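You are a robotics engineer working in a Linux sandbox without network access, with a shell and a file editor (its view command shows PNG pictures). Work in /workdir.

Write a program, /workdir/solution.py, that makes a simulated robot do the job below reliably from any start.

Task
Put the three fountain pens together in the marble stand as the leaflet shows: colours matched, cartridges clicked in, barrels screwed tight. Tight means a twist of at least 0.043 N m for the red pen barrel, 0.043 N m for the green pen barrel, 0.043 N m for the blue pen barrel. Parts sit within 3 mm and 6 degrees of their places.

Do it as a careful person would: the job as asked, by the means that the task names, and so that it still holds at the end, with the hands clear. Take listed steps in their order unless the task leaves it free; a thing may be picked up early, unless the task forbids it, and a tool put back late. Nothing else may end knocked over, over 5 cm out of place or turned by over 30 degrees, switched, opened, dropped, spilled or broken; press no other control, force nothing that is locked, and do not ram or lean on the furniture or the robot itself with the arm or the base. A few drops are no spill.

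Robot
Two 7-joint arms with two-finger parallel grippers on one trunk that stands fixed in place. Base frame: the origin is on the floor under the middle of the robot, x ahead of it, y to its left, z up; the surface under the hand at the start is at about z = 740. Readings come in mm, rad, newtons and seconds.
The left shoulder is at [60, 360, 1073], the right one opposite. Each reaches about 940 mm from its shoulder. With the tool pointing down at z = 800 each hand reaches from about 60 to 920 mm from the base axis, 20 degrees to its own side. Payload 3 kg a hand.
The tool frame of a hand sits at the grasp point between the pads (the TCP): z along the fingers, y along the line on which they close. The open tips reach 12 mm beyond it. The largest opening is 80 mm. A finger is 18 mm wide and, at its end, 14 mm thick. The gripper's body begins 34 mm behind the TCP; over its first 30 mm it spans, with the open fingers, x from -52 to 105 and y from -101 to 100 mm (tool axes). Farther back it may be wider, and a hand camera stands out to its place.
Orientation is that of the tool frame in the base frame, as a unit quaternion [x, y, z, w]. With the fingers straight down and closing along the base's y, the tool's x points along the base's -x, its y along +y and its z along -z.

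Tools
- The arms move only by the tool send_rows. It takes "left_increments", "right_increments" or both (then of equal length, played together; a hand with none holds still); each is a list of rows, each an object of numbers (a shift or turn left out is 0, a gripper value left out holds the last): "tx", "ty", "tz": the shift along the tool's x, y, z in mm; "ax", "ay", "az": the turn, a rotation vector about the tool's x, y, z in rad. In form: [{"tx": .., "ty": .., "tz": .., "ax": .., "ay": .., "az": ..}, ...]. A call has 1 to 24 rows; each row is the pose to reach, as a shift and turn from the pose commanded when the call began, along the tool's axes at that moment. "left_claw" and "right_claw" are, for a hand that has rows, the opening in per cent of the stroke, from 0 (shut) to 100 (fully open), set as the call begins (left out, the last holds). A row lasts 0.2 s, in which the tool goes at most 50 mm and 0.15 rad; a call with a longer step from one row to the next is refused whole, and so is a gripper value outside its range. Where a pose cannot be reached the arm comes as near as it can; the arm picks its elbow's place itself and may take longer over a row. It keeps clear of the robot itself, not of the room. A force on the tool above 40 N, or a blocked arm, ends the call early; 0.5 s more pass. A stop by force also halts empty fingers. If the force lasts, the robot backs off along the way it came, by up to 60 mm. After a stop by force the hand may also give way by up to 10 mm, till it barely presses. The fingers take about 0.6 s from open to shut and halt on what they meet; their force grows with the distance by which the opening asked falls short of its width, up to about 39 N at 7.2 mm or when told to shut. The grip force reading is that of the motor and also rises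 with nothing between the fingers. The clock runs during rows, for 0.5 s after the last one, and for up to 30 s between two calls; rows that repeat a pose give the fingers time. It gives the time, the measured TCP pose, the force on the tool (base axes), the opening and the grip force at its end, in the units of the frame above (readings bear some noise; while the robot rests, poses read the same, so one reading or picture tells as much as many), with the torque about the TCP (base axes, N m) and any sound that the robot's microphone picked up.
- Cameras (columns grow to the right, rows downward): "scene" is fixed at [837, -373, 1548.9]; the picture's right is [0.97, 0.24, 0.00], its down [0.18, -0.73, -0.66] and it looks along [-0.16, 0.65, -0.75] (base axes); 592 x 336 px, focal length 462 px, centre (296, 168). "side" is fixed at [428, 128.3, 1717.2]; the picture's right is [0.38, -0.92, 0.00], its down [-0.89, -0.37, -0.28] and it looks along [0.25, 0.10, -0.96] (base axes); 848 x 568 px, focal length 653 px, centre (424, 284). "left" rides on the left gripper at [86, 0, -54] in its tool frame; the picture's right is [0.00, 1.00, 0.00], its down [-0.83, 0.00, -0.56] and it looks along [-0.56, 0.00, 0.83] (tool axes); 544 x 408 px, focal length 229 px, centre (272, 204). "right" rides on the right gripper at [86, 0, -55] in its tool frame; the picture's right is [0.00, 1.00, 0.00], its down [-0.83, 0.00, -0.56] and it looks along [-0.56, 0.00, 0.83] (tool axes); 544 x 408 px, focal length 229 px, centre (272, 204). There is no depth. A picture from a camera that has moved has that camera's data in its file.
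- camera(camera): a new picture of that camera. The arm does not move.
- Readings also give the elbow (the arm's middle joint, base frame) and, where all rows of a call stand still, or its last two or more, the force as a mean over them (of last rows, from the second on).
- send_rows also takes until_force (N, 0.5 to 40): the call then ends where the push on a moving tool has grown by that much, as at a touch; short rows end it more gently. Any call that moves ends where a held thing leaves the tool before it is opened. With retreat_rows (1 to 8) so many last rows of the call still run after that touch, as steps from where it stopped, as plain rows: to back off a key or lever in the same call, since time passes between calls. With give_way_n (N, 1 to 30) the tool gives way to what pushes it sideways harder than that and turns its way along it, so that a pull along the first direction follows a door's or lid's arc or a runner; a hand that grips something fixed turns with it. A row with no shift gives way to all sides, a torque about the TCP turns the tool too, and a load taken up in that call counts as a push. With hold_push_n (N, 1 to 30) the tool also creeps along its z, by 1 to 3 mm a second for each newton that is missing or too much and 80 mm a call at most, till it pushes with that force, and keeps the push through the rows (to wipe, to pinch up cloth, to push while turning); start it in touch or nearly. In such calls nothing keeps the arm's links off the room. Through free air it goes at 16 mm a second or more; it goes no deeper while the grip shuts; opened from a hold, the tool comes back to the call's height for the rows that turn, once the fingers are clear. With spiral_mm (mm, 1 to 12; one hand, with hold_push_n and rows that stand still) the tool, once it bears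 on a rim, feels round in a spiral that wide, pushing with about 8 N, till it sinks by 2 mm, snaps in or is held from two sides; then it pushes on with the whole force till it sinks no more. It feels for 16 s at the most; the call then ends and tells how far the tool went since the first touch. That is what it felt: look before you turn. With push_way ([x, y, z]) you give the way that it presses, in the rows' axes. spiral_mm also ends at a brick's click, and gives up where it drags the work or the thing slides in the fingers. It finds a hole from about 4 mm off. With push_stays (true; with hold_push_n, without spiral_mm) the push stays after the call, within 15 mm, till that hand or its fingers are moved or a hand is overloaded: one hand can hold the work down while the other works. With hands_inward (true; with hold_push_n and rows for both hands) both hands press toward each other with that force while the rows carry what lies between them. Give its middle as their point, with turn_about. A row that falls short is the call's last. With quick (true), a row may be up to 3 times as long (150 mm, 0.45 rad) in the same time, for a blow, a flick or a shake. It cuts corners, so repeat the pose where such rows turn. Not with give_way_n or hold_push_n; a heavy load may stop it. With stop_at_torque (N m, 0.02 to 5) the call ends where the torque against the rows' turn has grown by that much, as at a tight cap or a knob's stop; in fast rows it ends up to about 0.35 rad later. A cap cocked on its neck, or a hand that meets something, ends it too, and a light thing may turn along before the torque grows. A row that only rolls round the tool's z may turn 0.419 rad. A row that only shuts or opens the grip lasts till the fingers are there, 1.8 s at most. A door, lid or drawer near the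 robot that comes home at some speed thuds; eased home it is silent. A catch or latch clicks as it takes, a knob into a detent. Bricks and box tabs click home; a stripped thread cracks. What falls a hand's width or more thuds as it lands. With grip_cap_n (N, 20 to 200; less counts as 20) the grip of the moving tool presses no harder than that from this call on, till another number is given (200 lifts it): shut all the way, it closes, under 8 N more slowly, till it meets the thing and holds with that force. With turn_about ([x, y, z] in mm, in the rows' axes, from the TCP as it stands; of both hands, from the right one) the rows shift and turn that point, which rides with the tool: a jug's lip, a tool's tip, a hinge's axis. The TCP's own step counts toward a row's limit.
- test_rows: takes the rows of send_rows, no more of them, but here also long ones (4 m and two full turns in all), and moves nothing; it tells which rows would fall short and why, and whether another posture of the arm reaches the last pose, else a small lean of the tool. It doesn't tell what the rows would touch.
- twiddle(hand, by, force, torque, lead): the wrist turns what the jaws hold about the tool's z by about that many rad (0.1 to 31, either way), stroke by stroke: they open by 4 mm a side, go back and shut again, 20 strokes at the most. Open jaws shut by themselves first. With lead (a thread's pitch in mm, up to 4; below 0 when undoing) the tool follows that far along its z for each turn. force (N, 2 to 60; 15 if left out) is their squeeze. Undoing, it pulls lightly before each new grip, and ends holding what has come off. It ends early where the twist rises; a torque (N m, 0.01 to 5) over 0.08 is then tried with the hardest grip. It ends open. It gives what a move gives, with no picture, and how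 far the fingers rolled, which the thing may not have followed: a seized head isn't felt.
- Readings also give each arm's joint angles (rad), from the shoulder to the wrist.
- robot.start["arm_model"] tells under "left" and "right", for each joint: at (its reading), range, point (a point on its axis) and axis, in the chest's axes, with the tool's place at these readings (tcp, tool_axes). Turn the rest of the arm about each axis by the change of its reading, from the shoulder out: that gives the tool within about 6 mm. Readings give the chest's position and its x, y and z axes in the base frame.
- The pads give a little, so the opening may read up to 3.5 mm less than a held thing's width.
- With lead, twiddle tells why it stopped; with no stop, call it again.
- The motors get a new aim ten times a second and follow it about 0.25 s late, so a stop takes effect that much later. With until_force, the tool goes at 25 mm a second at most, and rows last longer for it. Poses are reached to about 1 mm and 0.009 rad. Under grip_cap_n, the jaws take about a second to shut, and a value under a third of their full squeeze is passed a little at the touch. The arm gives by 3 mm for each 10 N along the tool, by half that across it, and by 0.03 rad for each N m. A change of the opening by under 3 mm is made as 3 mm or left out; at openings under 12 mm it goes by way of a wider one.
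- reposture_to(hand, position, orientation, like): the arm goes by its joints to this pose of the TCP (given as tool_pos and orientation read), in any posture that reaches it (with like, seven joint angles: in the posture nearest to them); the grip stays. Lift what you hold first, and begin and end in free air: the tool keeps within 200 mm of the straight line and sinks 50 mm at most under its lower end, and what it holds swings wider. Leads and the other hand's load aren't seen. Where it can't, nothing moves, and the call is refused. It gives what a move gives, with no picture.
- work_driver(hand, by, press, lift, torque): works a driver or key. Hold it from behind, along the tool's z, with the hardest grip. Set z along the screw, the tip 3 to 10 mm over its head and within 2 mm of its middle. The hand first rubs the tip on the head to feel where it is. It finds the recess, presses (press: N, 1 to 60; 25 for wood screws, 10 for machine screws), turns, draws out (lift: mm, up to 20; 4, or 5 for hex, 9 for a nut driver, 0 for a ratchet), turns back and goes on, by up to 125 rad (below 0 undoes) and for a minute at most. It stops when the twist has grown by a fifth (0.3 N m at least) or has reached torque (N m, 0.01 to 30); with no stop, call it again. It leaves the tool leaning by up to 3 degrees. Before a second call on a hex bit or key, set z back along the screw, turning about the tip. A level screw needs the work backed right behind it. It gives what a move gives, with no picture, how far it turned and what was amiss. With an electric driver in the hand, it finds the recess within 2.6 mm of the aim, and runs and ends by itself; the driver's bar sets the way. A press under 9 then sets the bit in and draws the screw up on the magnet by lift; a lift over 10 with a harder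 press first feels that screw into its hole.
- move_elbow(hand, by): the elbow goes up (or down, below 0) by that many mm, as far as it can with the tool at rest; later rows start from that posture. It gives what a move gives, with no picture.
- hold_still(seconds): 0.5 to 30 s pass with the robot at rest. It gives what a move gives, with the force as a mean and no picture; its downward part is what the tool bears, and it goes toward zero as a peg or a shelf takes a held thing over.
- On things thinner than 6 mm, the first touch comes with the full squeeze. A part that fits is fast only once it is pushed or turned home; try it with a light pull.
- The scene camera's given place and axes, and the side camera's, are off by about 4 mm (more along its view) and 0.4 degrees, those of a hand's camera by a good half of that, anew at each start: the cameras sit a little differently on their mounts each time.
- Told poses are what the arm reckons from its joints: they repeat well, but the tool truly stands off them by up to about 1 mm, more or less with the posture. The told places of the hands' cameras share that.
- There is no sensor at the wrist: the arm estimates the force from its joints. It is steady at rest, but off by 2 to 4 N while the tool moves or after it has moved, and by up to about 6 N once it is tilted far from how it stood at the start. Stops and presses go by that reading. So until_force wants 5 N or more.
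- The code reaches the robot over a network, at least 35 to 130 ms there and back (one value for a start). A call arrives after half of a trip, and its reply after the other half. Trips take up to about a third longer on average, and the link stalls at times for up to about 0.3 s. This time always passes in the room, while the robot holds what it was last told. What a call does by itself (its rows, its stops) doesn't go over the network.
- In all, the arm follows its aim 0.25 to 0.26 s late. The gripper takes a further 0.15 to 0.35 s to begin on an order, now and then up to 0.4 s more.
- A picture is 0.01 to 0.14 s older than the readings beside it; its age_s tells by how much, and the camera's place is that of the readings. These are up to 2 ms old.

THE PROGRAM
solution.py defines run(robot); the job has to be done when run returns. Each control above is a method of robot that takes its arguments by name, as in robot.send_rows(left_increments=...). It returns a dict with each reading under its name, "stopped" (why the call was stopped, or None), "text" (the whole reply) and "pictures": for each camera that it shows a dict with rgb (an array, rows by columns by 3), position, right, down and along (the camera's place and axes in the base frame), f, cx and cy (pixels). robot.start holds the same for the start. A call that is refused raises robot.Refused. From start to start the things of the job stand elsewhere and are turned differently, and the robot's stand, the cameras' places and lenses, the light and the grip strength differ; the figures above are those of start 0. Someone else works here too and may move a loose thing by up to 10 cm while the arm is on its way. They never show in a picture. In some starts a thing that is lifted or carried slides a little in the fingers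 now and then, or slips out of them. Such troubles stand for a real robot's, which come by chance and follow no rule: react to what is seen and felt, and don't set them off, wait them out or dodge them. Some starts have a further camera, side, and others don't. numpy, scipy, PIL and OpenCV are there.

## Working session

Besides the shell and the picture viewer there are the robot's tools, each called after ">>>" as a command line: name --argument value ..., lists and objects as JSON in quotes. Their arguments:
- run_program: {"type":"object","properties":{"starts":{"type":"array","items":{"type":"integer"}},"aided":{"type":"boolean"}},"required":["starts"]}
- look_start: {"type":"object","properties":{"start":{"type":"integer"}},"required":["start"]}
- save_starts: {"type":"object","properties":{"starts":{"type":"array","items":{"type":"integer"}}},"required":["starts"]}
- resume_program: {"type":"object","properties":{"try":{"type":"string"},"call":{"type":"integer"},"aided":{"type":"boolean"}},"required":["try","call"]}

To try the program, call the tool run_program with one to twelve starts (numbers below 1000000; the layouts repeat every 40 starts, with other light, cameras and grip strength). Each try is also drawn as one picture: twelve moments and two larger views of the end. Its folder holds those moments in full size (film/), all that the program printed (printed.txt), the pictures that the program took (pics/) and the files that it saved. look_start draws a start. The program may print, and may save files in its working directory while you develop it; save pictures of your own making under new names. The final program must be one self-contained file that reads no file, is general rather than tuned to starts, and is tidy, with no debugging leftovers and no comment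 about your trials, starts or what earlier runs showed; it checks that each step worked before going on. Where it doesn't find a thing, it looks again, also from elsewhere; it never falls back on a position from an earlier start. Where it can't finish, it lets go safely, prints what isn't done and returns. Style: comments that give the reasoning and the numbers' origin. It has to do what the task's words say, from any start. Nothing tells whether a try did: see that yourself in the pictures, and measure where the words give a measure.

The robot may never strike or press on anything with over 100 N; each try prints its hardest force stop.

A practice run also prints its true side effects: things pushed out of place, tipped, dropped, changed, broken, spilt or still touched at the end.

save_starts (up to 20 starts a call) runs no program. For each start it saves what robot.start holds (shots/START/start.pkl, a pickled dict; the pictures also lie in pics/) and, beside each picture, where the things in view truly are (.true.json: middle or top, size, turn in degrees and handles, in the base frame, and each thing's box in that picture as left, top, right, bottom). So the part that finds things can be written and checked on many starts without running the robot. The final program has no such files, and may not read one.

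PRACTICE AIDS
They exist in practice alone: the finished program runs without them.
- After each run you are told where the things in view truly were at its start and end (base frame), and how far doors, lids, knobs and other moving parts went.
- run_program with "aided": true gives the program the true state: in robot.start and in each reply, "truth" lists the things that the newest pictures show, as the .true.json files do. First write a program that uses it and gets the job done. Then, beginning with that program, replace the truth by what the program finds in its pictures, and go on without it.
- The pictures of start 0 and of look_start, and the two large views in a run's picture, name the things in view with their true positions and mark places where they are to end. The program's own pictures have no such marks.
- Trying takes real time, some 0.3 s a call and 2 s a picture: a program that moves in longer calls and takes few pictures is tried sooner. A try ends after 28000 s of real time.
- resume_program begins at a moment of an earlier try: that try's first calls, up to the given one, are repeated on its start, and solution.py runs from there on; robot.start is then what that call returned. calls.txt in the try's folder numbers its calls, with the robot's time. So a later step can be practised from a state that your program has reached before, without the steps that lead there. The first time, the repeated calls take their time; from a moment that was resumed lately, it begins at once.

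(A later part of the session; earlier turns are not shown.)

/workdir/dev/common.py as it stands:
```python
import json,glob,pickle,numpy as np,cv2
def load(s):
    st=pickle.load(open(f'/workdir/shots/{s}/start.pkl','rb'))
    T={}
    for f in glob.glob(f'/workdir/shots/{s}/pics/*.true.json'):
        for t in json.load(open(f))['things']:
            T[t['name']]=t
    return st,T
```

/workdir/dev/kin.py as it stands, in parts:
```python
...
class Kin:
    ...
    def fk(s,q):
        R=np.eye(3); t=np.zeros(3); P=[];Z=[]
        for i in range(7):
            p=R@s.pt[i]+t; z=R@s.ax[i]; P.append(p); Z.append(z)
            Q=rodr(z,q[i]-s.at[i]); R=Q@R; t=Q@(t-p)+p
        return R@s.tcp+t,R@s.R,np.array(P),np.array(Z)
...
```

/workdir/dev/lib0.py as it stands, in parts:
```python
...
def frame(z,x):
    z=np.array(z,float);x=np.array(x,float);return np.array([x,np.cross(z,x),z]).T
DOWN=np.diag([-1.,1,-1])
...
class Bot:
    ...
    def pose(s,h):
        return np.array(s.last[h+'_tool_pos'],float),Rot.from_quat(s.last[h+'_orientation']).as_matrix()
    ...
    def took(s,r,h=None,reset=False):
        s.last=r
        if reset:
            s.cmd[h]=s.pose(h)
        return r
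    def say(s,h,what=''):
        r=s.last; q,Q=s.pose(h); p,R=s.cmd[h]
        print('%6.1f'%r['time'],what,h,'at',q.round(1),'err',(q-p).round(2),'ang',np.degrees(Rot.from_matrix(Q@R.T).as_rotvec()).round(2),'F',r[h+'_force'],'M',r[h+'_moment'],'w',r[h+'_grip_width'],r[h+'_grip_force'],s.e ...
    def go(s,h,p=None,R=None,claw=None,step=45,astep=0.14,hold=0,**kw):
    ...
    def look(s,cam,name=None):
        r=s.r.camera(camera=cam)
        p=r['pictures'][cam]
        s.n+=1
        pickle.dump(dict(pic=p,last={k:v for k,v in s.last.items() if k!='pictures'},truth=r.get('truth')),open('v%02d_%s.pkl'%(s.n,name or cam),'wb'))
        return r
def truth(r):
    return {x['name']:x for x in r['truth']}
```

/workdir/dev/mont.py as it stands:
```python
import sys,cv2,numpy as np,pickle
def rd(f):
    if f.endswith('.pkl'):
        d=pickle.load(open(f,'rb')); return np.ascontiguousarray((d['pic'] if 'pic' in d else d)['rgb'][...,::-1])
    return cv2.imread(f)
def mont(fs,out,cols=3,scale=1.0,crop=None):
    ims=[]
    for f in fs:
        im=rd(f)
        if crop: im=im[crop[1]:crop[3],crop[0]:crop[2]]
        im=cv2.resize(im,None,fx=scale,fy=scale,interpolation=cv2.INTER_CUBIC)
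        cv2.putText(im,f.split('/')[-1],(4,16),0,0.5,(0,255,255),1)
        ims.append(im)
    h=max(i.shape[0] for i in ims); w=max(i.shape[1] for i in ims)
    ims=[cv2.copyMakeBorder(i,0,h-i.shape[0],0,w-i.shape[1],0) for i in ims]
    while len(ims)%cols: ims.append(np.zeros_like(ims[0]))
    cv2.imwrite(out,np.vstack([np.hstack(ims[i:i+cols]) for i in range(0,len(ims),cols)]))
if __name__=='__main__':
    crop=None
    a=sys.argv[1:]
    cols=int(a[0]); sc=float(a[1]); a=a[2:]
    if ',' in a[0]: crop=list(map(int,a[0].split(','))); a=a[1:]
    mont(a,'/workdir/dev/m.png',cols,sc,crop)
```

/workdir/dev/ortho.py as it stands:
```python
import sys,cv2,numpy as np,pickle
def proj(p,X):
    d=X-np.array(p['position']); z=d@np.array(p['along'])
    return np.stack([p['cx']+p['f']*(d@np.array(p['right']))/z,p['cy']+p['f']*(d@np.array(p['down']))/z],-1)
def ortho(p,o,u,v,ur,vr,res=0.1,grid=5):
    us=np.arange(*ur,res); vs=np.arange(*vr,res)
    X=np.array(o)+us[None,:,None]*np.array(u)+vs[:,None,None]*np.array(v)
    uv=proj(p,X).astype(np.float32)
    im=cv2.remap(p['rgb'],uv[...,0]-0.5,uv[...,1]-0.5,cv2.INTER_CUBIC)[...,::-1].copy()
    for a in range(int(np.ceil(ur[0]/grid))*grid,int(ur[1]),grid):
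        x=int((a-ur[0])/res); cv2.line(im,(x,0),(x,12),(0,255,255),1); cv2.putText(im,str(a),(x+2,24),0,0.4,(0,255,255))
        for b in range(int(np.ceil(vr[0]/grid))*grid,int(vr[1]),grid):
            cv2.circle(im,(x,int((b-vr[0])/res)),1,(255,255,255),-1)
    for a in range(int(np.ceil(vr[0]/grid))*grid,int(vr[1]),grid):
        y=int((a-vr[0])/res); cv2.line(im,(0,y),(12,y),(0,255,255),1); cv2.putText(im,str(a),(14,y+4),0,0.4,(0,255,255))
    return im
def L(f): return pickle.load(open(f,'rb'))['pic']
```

```bash
cd /workdir; cp dev/m.png dev/m1.png; d=$(ls -d runs/* | tail -1); python3 dev/mont.py 2 1.0 $d/v*side.pkl $d/v*scene.pkl; python3 - <<'E'
import sys; sys.path.insert(0,'/workdir/dev')
from common import *
from kin import *
st,T=load(1)
K=Kin(st,'left')
x,R,P,Z=K.fk([-0.747, 0.368, 0.869, 2.194, 1.442, 1.026, -2.251]); print(x,P.round(),Z.round(2))
for s in range(40):
    st,T=load(s)
    print(s,[(n,t['centre'],t.get('pivot'),t.get('axis'),t.get('handles')) for n,t in T.items() if 'door' in n and 'lever' in n], st['left_elbow'],T.get('tape spindle',{}).get('centre'))
E
```

```text
[ 617.19806374  156.46690722 1009.91722544] [[  60.  360. 1073.]
 [  60.  360. 1073.]
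 [ 144.  437. 1368.]
 [ 223.  425. 1349.]
 [ 527.  332. 1119.]
 [ 527.  332. 1119.]
 [ 601.  253. 1031.]] [[ 0.    0.   -1.  ]
 [-0.68  0.73  0.  ]
 [-0.26 -0.24 -0.93]
 [ 0.08  0.96 -0.27]
 [-0.63  0.27  0.73]
 [-0.76  0.01 -0.65]
 [-0.17  0.96  0.22]]
0 [('shop door lever', [389.0, 572.0, 1021.0], [428.0, 552.0, 1020.0], [0.0, -1.0, 0.0], [[358.0, 494.0, 1022.0]])] [10.8, 353.9, 1396.0] [670.0, -420.0, 809.0]
1 [('shop door lever', [389.0, 572.0, 1021.0], [428.0, 552.0, 1020.0], [0.0, -1.0, 0.0], [[358.0, 494.0, 1022.0]])] [40.9, 356.9, 1398.9] [670.0, -420.0, 809.0]
2 [('shop door lever', [389.0, 572.0, 1021.0], [428.0, 552.0, 1020.0], [0.0, -1.0, 0.0], [[358.0, 494.0, 1022.0]])] [-55.8, 363.9, 1377.9] [670.0, -420.0, 809.0]
3 [('shop door lever', [389.0, 622.0, 1021.0], [428.0, 602.0, 1020.0], [0.0, -1.0, 0.0], [[358.0, 544.0, 1022.0]])] [-52.0, 325.0, 1378.1] None
4 [('shop door lever', [389.0, 672.0, 1021.0], [428.0, 652.0, 1020.0], [0.0, -1.0, 0.0], [[358.0, 594.0, 1022.0]])] [37.1, 349.1, 1398.9] None
5 [('shop door lever', [389.0, 572.0, 1021.0], [428.0, 552.0, 1020.0], [0.0, -1.0, 0.0], [[358.0, 494.0, 1022.0]])] [12.0, 360.1, 1396.0] None
6 [('shop door lever', [389.0, 572.0, 1021.0], [428.0, 552.0, 1020.0], [0.0, -1.0, 0.0], [[358.0, 494.0, 1022.0]])] [89.1, 362.1, 1398.1] None
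7 [('shop door lever', [891.0, 342.0, 1021.0], [905.0, 300.0, 1020.0], [-0.71, -0.71, 0.0], [[815.0, 308.0, 1022.0]])] [186.9, 315.0, 1369.9] [389.0, -559.0, 809.0]
8 [('shop door lever', [389.0, 572.0, 1021.0], [428.0, 552.0, 1020.0], [0.0, -1.0, 0.0], [[358.0, 494.0, 1022.0]])] [22.0, 353.1, 1397.1] [670.0, -420.0, 809.0]
9 [('shop door lever', [821.0, 271.0, 1021.0], [834.0, 229.0, 1020.0], [-0.71, -0.71, 0.0], [[744.0, 238.0, 1022.0]])] [246.0, 265.9, 1325.2] None
10 [] [31.1, 356.0, 1397.9] None
11 [('shop door lever', [389.0, 622.0, 1021.0], [428.0, 602.0, 1020.0], [0.0, -1.0, 0.0], [[358.0, 544.0, 1022.0]])] [128.0, 361.0, 1391.9] [670.0, -370.0, 809.0]
12 [('shop door lever', [389.0, 572.0, 1021.0], [428.0, 552.0, 1020.0], [0.0, -1.0, 0.0], [[358.0, 494.0, 1022.0]])] [78.9, 361.0, 1399.0] None
13 [('shop door lever', [389.0, 572.0, 1021.0], [428.0, 552.0, 1020.0], [0.0, -1.0, 0.0], [[358.0, 494.0, 1022.0]])] [58.1, 353.1, 1400.0] None
14 [('shop door lever', [389.0, 622.0, 1021.0], [428.0, 602.0, 1020.0], [0.0, -1.0, 0.0], [[358.0, 544.0, 1022.0]])] [-95.1, 336.0, 1360.0] None
15 [('shop door lever', [389.0, 672.0, 1021.0], [428.0, 652.0, 1020.0], [0.0, -1.0, 0.0], [[358.0, 594.0, 1022.0]])] [5.8, 346.0, 1395.0] None
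16 [('shop door lever', [389.0, 572.0, 1021.0], [428.0, 552.0, 1020.0], [0.0, -1.0, 0.0], [[358.0, 494.0, 1022.0]])] [-3.1, 362.0, 1393.1] None
17 [('shop door lever', [389.0, 572.0, 1021.0], [428.0, 552.0, 1020.0], [0.0, -1.0, 0.0], [[358.0, 494.0, 1022.0]])] [115.9, 364.1, 1395.1] None
18 [('shop door lever', [389.0, 572.0, 1021.0], [428.0, 552.0, 1020.0], [0.0, -1.0, 0.0], [[358.0, 494.0, 1022.0]])] [16.0, 356.2, 1397.0] [670.0, -420.0, 809.0]
19 [('shop door lever', [389.0, 572.0, 1021.0], [428.0, 552.0, 1020.0], [0.0, -1.0, 0.0], [[358.0, 494.0, 1022.0]])] [52.9, 358.9, 1400.1] None
20 [('shop door lever', [389.0, 672.0, 1021.0], [428.0, 652.0, 1020.0], [0.0, -1.0, 0.0], [[358.0, 594.0, 1022.0]])] [110.9, 364.9, 1395.8] None
21 [('shop door lever', [389.0, 622.0, 1021.0], [428.0, 602.0, 1020.0], [0.0, -1.0, 0.0], [[358.0, 544.0, 1022.0]])] [95.9, 359.0, 1398.1] None
22 [('shop door lever', [389.0, 572.0, 1021.0], [428.0, 552.0, 1020.0], [0.0, -1.0, 0.0], [[358.0, 494.0, 1022.0]])] [5.0, 354.8, 1395.0] [670.0, -420.0, 809.0]
23 [] [103.1, 308.1, 1393.0] [247.0, -700.0, 809.0]
24 [('shop door lever', [389.0, 572.0, 1021.0], [428.0, 552.0, 1020.0], [0.0, -1.0, 0.0], [[358.0, 494.0, 1022.0]])] [148.0, 352.2, 1388.1] None
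25 [('shop door lever', [389.0, 622.0, 1021.0], [428.0, 602.0, 1020.0], [0.0, -1.0, 0.0], [[358.0, 544.0, 1022.0]])] [34.9, 351.0, 1399.0] None
26 [('shop door lever', [389.0, 672.0, 1021.0], [428.0, 652.0, 1020.0], [0.0, -1.0, 0.0], [[358.0, 594.0, 1022.0]])] [-23.0, 353.1, 1388.9] None
27 [] [125.9, 363.9, 1392.8] [670.0, -420.0, 809.0]
28 [] [132.8, 353.0, 1391.0] [670.0, -420.0, 809.0]
29 [('shop door lever', [389.0, 572.0, 1021.0], [428.0, 552.0, 1020.0], [0.0, -1.0, 0.0], [[358.0, 494.0, 1022.0]])] [128.9, 347.2, 1392.0] None
30 [('shop door lever', [389.0, 572.0, 1021.0], [428.0, 552.0, 1020.0], [0.0, -1.0, 0.0], [[358.0, 494.0, 1022.0]])] [175.2, 350.1, 1379.0] [670.0, -420.0, 809.0]
31 [('shop door lever', [389.0, 672.0, 1021.0], [428.0, 652.0, 1020.0], [0.0, -1.0, 0.0], [[358.0, 594.0, 1022.0]])] [54.9, 358.0, 1399.8] None
32 [('shop door lever', [389.0, 622.0, 1021.0], [428.0, 602.0, 1020.0], [0.0, -1.0, 0.0], [[358.0, 544.0, 1022.0]])] [28.1, 354.2, 1397.9] None
33 [('shop door lever', [389.0, 572.0, 1021.0], [428.0, 552.0, 1020.0], [0.0, -1.0, 0.0], [[358.0, 494.0, 1022.0]])] [-20.9, 360.0, 1388.9] [670.0, -420.0, 809.0]
34 [('shop door lever', [389.0, 572.0, 1021.0], [428.0, 552.0, 1020.0], [0.0, -1.0, 0.0], [[358.0, 494.0, 1022.0]])] [66.0, 354.0, 1399.1] None
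35 [('shop door lever', [750.0, 200.0, 1021.0], [764.0, 158.0, 1020.0], [-0.71, -0.71, 0.0], [[673.0, 167.0, 1022.0]])] [175.0, 286.1, 1370.0] None
36 [('shop door lever', [389.0, 672.0, 1021.0], [428.0, 652.0, 1020.0], [0.0, -1.0, 0.0], [[358.0, 594.0, 1022.0]])] [-13.0, 350.0, 1390.9] None
37 [('shop door lever', [389.0, 572.0, 1021.0], [428.0, 552.0, 1020.0], [0.0, -1.0, 0.0], [[358.0, 494.0, 1022.0]])] [93.0, 360.0, 1398.0] None
38 [('shop door lever', [389.0, 572.0, 1021.0], [428.0, 552.0, 1020.0], [0.0, -1.0, 0.0], [[358.0, 494.0, 1022.0]])] [6.0, 352.9, 1395.0] None
39 [('shop door lever', [389.0, 572.0, 1021.0], [428.0, 552.0, 1020.0], [0.0, -1.0, 0.0], [[358.0, 494.0, 1022.0]])] [143.9, 348.0, 1387.9] None
```

View /workdir/dev/m.png

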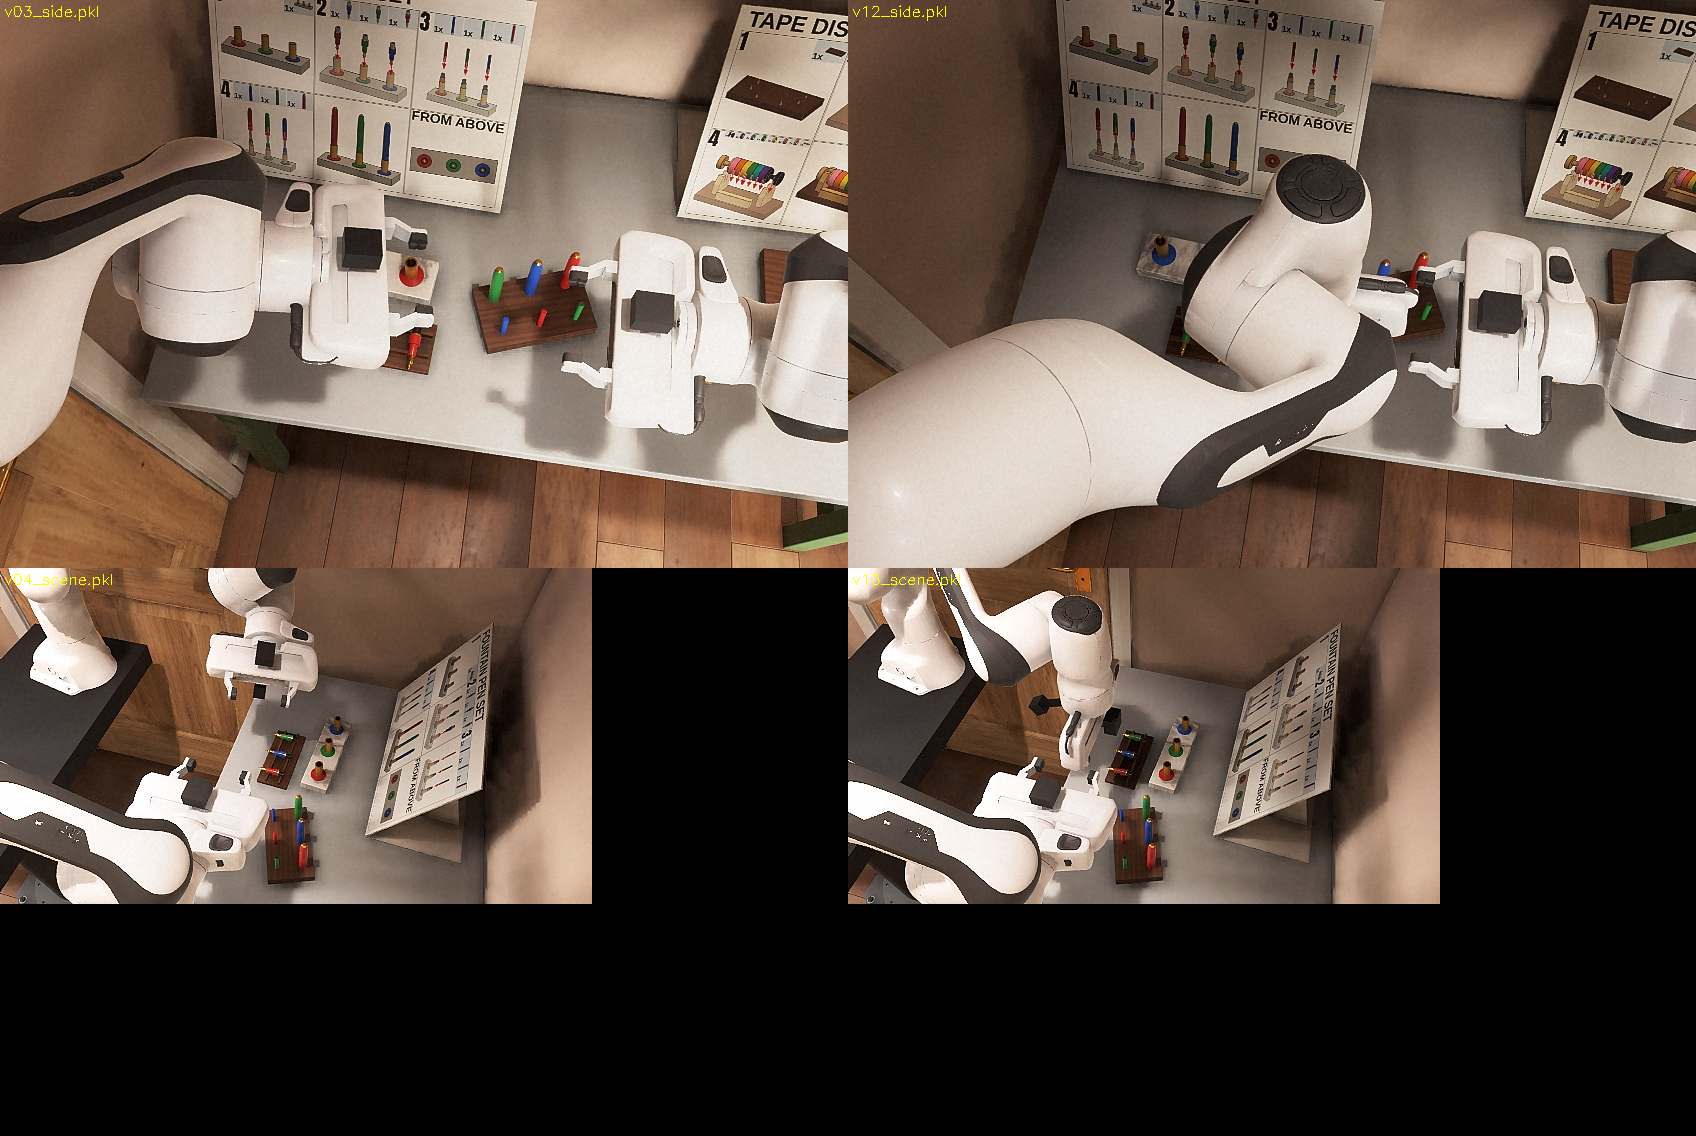

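View /workdir/dev/m1.png

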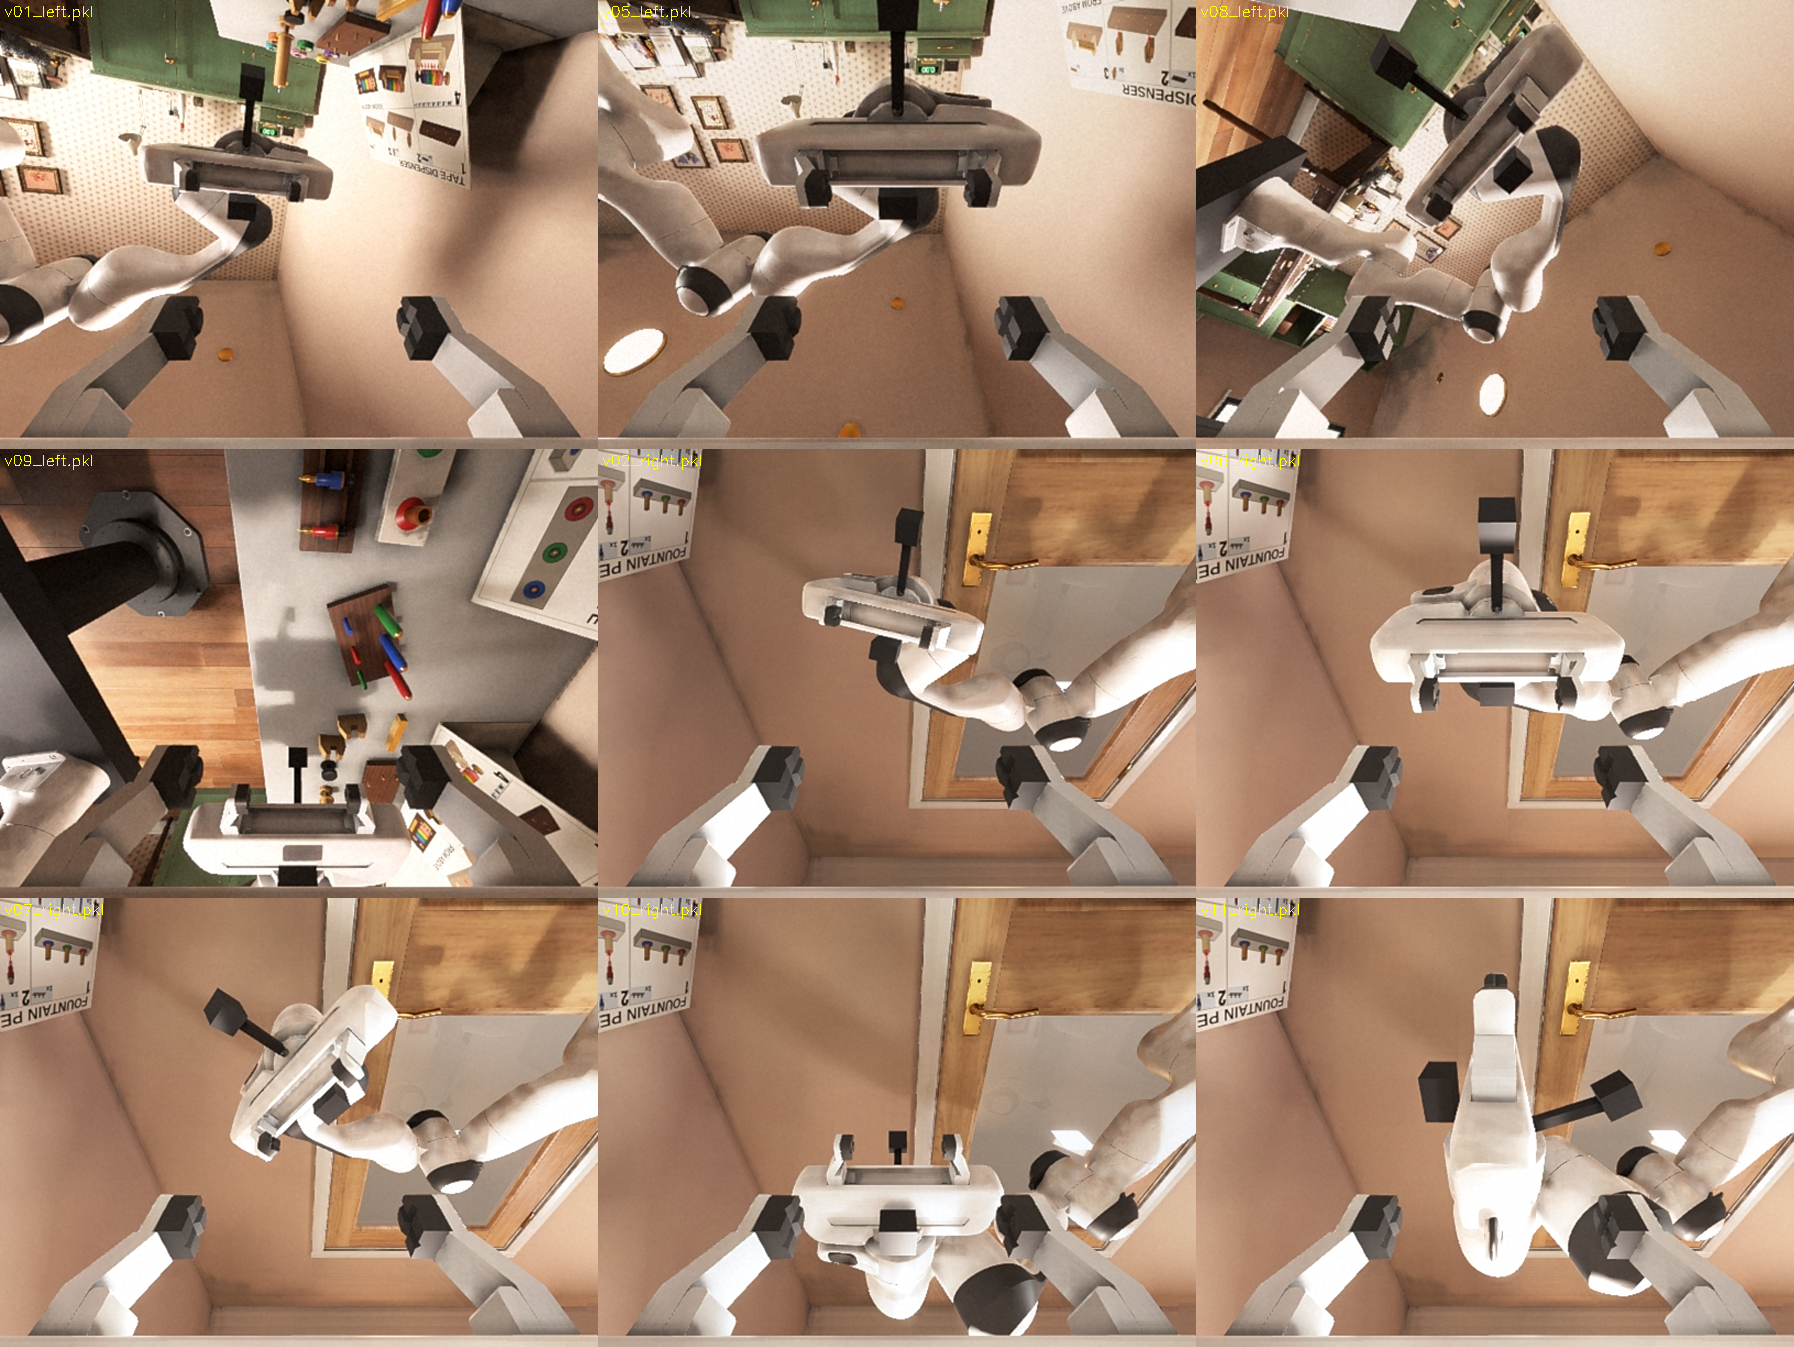

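```bash
cd /workdir; python3 - <<'E'
import sys; sys.path.insert(0,'/workdir/dev')
from ortho import *
from scipy.spatial.transform import Rotation as Rot
d='runs/004_start1/'
def T(f,h):
    x=pickle.load(open(f,'rb')); return x['pic'],np.array(x['last'][h+'_tool_pos']),Rot.from_quat(x['last'][h+'_orientation']).as_matrix()
p,o,R=T(d+'v11_right.pkl','left')
i1=ortho(p,o,R[:,0],R[:,2],(-70,120),(-130,25),res=0.25,grid=10)
p,o,R=T(d+'v10_right.pkl','left')
i2=ortho(p,o,R[:,1],R[:,2],(-115,115),(-130,25),res=0.25,grid=10)
p,o,R=T(d+'v08_left.pkl','left')
i3=ortho(p,o+R[:,1]*-40,R[:,0],R[:,2],(-20,20),(-25,20),res=0.08,grid=5)
i4=cv2.resize(p['rgb'][255:345,110:210,::-1],None,fx=6,fy=6,interpolation=cv2.INTER_CUBIC)
p=L('runs/003_start1/v07_left.pkl')
i5=cv2.resize(p['rgb'][255:345,200:340,::-1],None,fx=4.4,fy=4.4,interpolation=cv2.INTER_CUBIC)
def hs(l):
    H=max(len(x) for x in l); return np.hstack([cv2.copyMakeBorder(x,0,H-len(x),0,0,0) for x in l])
def vs(l):
    H=max(x.shape[1] for x in l); return np.vstack([cv2.copyMakeBorder(x,0,0,0,H-x.shape[1],0) for x in l])
g=lambda x:(255*(x/255.)**0.6).astype(np.uint8)
cv2.imwrite('dev/m.png',vs([hs([i1,i2]),hs([g(i3),g(i4),g(i5)])]))
E
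```

```text
(no output)
```

View /workdir/dev/m.png

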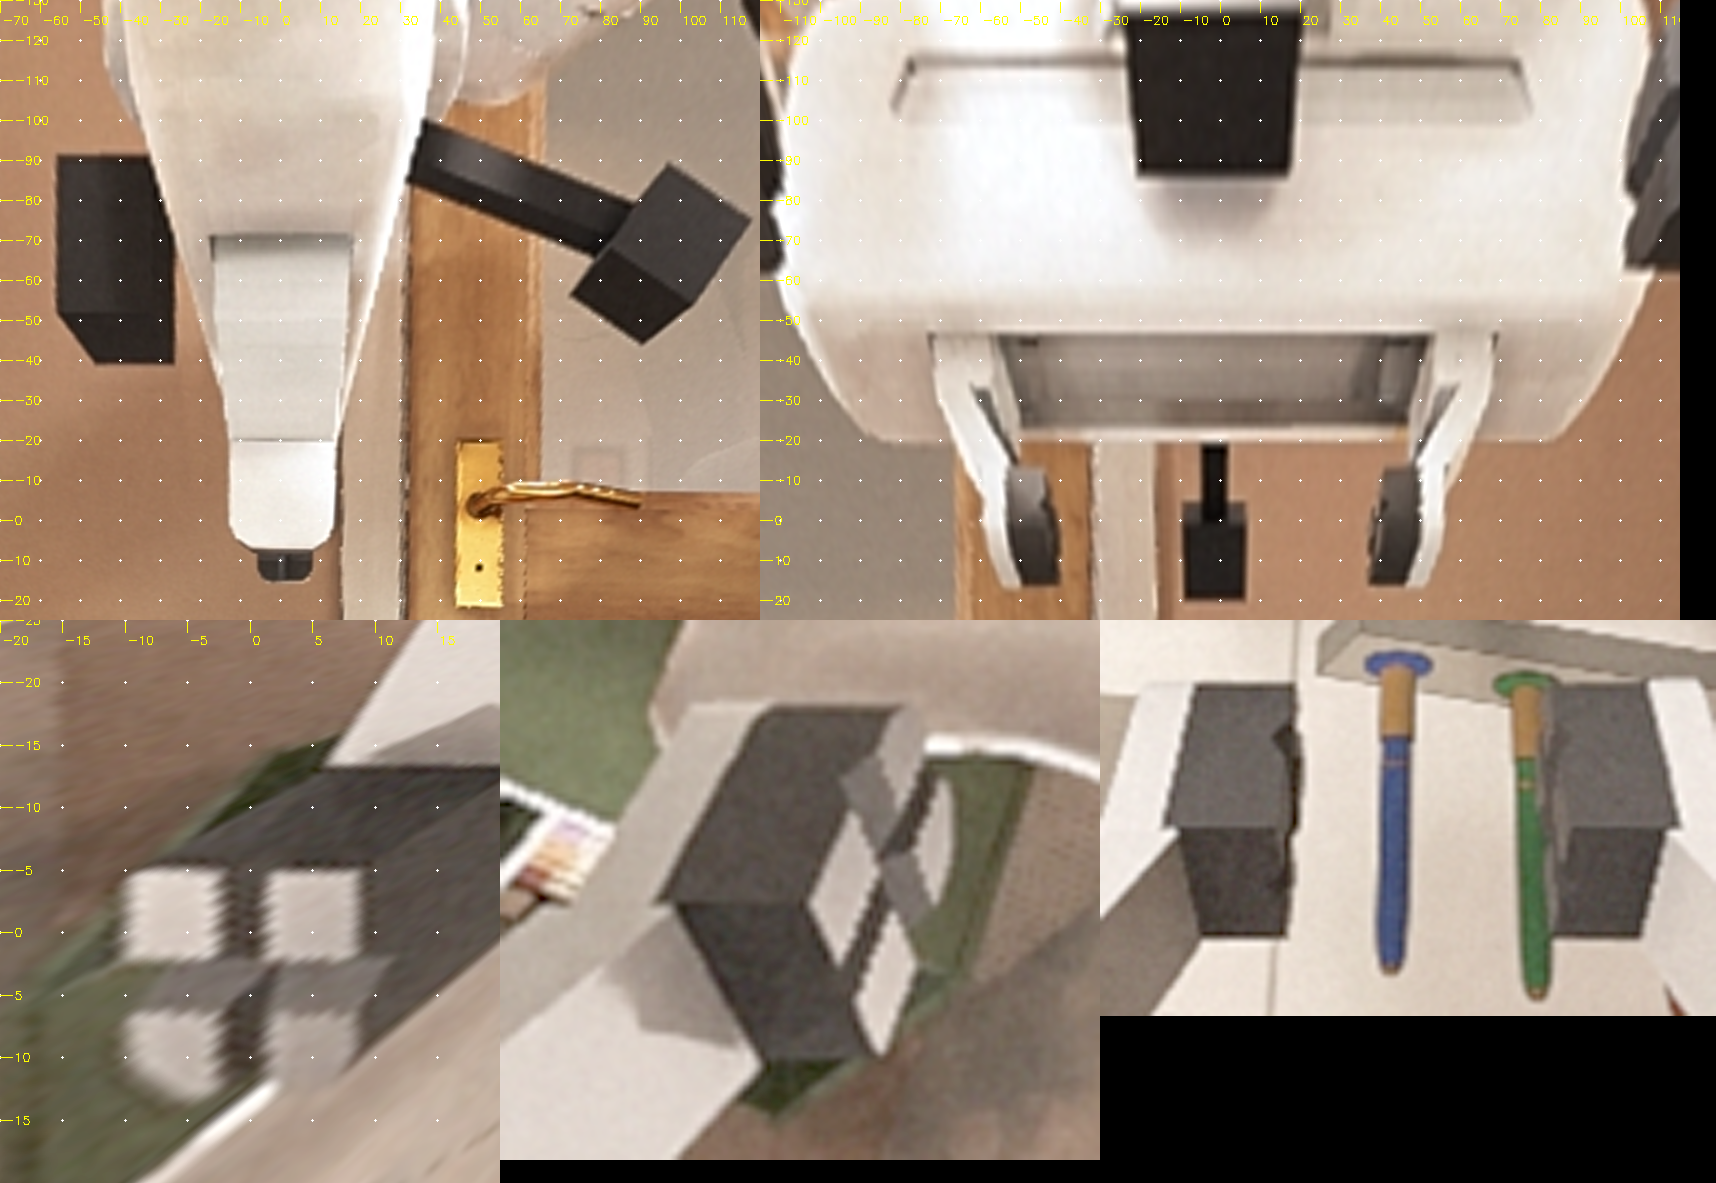

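```bash
cd /workdir; cat >> dev/kin.py <<'E'
    def posture(s,p,R,q0):
        q=np.array(q0,float)
        for k in range(80):
            x,Q,P,Z=s.fk(q)
            e=np.r_[p-x,200*Rot.from_matrix(R@Q.T).as_rotvec()]
            n=np.linalg.norm(e)
            J=np.vstack([np.cross(Z,x-P).T,200*Z.T])
            w=30 if k<50 else 0
            J=np.vstack([J,w*np.eye(7)[2]]); e=np.r_[e,-w*q[2]]
            dq=np.linalg.solve(J.T@J+np.eye(7)*(10+n*3),J.T@e)
            dq*=min(1,0.3/max(1e-9,np.abs(dq).max()))
            q=np.clip(q+dq,s.rng[:,0]+.06,s.rng[:,1]-.06)
        return q,n
E
cat >> dev/lib0.py <<'E'
def travel(b,h,p,R=None,seg=0.9):
    K=Kin(b.r.start,h); p=np.array(p,float)
    p0,R0=b.cmd[h]
    if R is None: R=R0
    w=Rot.from_matrix(R@R0.T).as_rotvec()
    n=max(1,int(np.ceil(np.linalg.norm(w)/seg)))
    q=np.array(b.last[h+'_joint angles'])
    for i in range(1,n+1):
        pi=p0+(p-p0)*i/n; Ri=Rot.from_rotvec(w*i/n).as_matrix()@R0
        q,e=K.posture(pi,Ri,q)
        r=b.took(b.r.reposture_to(hand=h,position=[float(v) for v in pi],orientation=[float(v) for v in Rot.from_matrix(Ri).as_quat()],like=[float(v) for v in q]))
        b.cmd[h]=(pi,Ri); b.say(h,'travel')
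        print('        q',q.round(2),'e %.1f'%e,'got',np.round(r[h+'_joint angles'],2),'elbow',r[h+'_elbow'])
        if r['stopped']: raise SystemExit
def grip(b,h,mm,**kw):
    return b.go(h,claw=mm/0.8,**kw)
def fine(b,h,p,R=None,n=3):
    p=np.array(p,float)
    for k in range(n):
        q,Q=b.pose(h); c,C=b.cmd[h]
        if np.abs(q-p).max()<0.3: break
        b.go(h,c+(p-q)*(0.8 if np.abs(q-p).max()<1.5 else 1))
E
cat dev/kin.py dev/lib0.py > solution.py; cat >> solution.py <<'E'
def run(robot):
    b=Bot(robot); T=truth(robot.start)
    travel(b,'right',[520,-330,1080],DOWN)
    t=T['blue nib section']; c=np.array(t['centre']); y=np.radians(t['yaw']-90)
    a=np.array([np.cos(y),np.sin(y),0]); print('a',a)
    R=frame([0,0,-1],a)
    P=c-a*11+[0,0,3.6]
    travel(b,'left',P+[0,0,60],R)
    grip(b,'left',30)
    b.look('left')
    b.go('left',P+[0,0,15]); fine(b,'left',P+[0,0,15]); b.go('left',b.cmd['left'][0]-[0,0,15],until_force=8)
    b.look('left')
    grip(b,'left',0)
    b.look('left')
    b.go('left',P+[0,0,100]); b.look('left')
    H=np.array([620,50,1000.]); a=np.array([0,0,-1.])
    # H is the section's middle (s=0); s grows upward
    travel(b,'left',H+[0,3.4,11],frame([0,-1,0],a))
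    b.look('left')
    travel(b,'right',H+[0,-3.4-60,-8.5],frame([0,1,0],a))
    grip(b,'right',30)
    b.look('right');b.look('left')
    b.go('right',H+[0,-3.4,-8.5],until_force=8)
    print(b.last['right_joint angles'])
    b.look('right');b.look('left')
    grip(b,'right',0)
    b.look('right')
    grip(b,'left',30)
    b.go('left',H+[0,70,11])
    b.look('right');b.look('left')
    travel(b,'left',H+[0,50,70],frame(a,[0,1,0]))
    b.go('left',H+[0,0,60])
    b.look('right');b.look('left')
    b.go('left',H+[0,0,20],until_force=8)
    b.look('right');b.look('left')
    grip(b,'left',0)
    grip(b,'right',30)
    b.go('right',H+[0,-90,-8.5])
    b.look('right');b.look('left')
    travel(b,'right',[520,-300,1080],DOWN)
    t=T['marble pen stand']; c=np.array(t['centre']); y=np.radians(t['yaw']); u=np.array([np.cos(y),np.sin(y),0])
    S=c+68*u; S[2]=802
    travel(b,'left',S+[0,0,70],DOWN)
    fine(b,'left',S+[0,0,60])
    b.look('left')
E
```

```text
(no output)
```

>>> run_program --starts '[1]' --aided true

```text
start 1: the program ran to its end; ended at 56 s after 55 calls; force stops 0; side effects: fp section blue is still touched; picture: runs/005_start1/film.png
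truly, at the start (base frame, mm): marble pen stand middle [737.0, 251.0, 771.0], turned 85.0 degrees; red nib section middle [627.0, 165.0, 761.0], turned -93.0 degrees; green nib section middle [632.0, 265.0, 761.0], turned -93.0 degrees; blue nib section middle [630.0, 215.0, 761.0], turned -93.0 degrees; red ink cartridge middle [685.0, 4.0, 775.0], turned -160.0 degrees; red pen barrel middle [749.0, -26.0, 805.0], turned -160.0 degrees; green ink cartridge middle [703.0, -43.0, 775.0], turned -160.0 degrees; green pen barrel middle [715.0, 68.0, 805.0], turned -160.0 degrees; blue ink cartridge middle [668.0, 51.0, 775.0], turned -160.0 degrees; blue pen barrel middle [732.0, 21.0, 805.0], turned -160.0 degrees; shop door lever middle [389.0, 572.0, 1021.0], turned to -0.0 degrees (shut 0.0, open 40.0); dispenser cheek middle [705.0, -165.0, 766.0], turned -83.0 degrees; dispenser cheek middle [670.0, -225.0, 766.0], turned -97.0 degrees; spindle knob middle [670.0, -320.0, 756.0], turned 180.0 degrees; tape rail middle [800.0, -200.0, 752.0], turned -95.0 degrees; tape spindle middle [670.0, -420.0, 809.0], turned 180.0 degrees
truly, at the end (base frame, mm): marble pen stand middle [737.0, 251.0, 771.0], turned 85.0 degrees; red nib section middle [627.0, 164.0, 761.0], turned -93.0 degrees; green nib section middle [632.0, 264.0, 761.0], turned -93.0 degrees; blue nib section middle [742.0, 318.0, 841.0], turned -93.0 degrees; red ink cartridge middle [685.0, 4.0, 775.0], turned -160.0 degrees; red pen barrel middle [749.0, -26.0, 805.0], turned -160.0 degrees; green ink cartridge middle [703.0, -43.0, 775.0], turned -160.0 degrees; green pen barrel middle [715.0, 68.0, 805.0], turned -160.0 degrees; blue ink cartridge middle [668.0, 51.0, 775.0], turned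 -160.0 degrees; blue pen barrel middle [732.0, 21.0, 805.0], turned -160.0 degrees; pen rest middle [638.0, 214.0, 749.0], turned -93.0 degrees; leaflet middle [960.0, 279.0, 873.0], turned -92.0 degrees; peg block middle [709.0, 13.0, 759.0], turned -70.0 degrees; tape spindle middle [670.0, -420.0, 809.0], turned 180.0 degrees; spindle knob middle [670.0, -320.0, 756.0], turned 180.0 degrees; dispenser cheek middle [670.0, -225.0, 766.0], turned -97.0 degrees
truly, parts that move: shop door lever turns from 0 (shut) to 40 (open) degrees: -0 at the start, -0 to -0 on the way, -0 at the end
] err [0.  0.3 0.1] ang [ 0.16 -0.   -0.16] F [0.4, 0.7, -0.7] M [-0.05, 0.01, 0.07] w 29.6 0.0 []
  40.3 go left at [ 620.1   50.2 1020.4] err [0.1 0.2 0.4] ang [ 0.16 -0.   -0.32] F [0.5, 0.1, 0.6] M [0.06, -0.09, 0.19] w 29.6 0.1 []
  41.6 go left at [ 619.9   50.2 1020.5] err [-0.1  0.2  0.5] ang [ 0.16 -0.    0.08] F [-0.1, 0.0, 0.1] M [0.06, -0.04, 0.18] w 13.7 40.8 []
  42.8 go right at [619.8  46.5 991.4] err [-0.2 -0.1 -0.1] ang [-0.    0.11 -0.11] F [-2.6, -0.2, 1.7] M [-0.2, 0.35, 0.06] w 29.8 0.1 []
  44.0 go right at [620.  -39.9 991.7] err [0.  0.1 0.2] ang [-0.    0.   -0.23] F [-1.4, 0.4, 1.9] M [-0.2, 0.44, 0.12] w 29.8 0.0 []
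  45.7 travel right at [ 586.4 -127.2 1021.2] err [-0.27 -0.53  0.2 ] ang [0.04 0.14 0.08] F [-0.4, 0.4, 2.5] M [-0.19, 0.17, -0.01] w 29.8 0.1 []
        q [ 0.25  0.05  0.    2.33  1.63  0.84 -1.93] e 0.0 got [ 0.27  0.05 -0.03  2.33  1.63  0.85 -1.92] elbow [154.8, -336.0, 1385.0]
  48.1 travel right at [ 553.4 -213.1 1050.6] err [0.07 0.23 0.1 ] ang [-0.27  0.01 -0.1 ] F [0.0, 0.5, 1.5] M [-0.16, 0.12, 0.17] w 29.8 0.1 []
        q [ 0.24 -0.21  0.    2.48  0.75  0.57 -0.76] e 0.0 got [ 0.2  -0.21  0.04  2.48  0.76  0.57 -0.76] elbow [74.9, -353.2, 1399.0]
  50.1 travel right at [ 519.6 -301.  1080. ] err [-0.4 -1.   0. ] ang [-0.11  0.11 -0.  ] F [-0.6, 1.5, 0.7] M [-0.14, -0.02, 0.05] w 29.8 0.1 []
        q [ 0.13 -0.26  0.    2.33  0.    1.07  0.13] e 0.0 got [ 0.11 -0.26  0.01  2.33  0.    1.07  0.13] elbow [59.1, -359.1, 1400.1]
  51.6 travel left at [681.4 184.2 946.2] err [-0.06 -0.17  0.2 ] ang [ 0.02 -0.26 -0.18] F [0.1, -0.1, -1.5] M [-0.01, -0.09, 0.12] w 13.7 40.8 []
        q [ 0.27  0.43  0.    1.82  0.    0.9  -0.51] e 0.0 got [ 0.27  0.42  0.01  1.82 -0.    0.9  -0.51] elbow [257.0, 304.9, 1327.0]
  53.2 travel left at [742.8 318.  872.2] err [-0.13 -0.74  0.2 ] ang [ 0.23 -0.11 -0.  ] F [0.2, -0.2, -1.0] M [-0.02, -0.23, 0.1] w 13.7 41.0 []
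        q [ 0.06  0.65  0.    1.66 -0.    0.83  0.06] e 0.0 got [ 0.07  0.65 -0.    1.66  0.    0.83  0.06] elbow [315.1, 343.0, 1275.9]
  54.0 go left at [743.5 319.2 862.3] err [ 0.45 -0.28  0.5 ] ang [-0.11 -0.   -0.  ] F [0.7, 0.6, -0.2] M [-0.08, -0.06, 0.2] w 13.7 41.6 []
  54.8 go left at [742.8 318.9 861.5] err [ 0.21 -0.22 -0.06] ang [-0.11  0.11 -0.  ] F [0.8, -0.1, 0.4] M [-0.07, -0.01, 0.24] w 13.7 41.0 []
  55.5 go left at [742.8 319.  861.6] err [ 0.1   0.01 -0.36] ang [-0.11 -0.   -0.  ] F [0.8, -0.2, 0.4] M [-0.06, -0.02, 0.25] w 13.7 41.3 []
```

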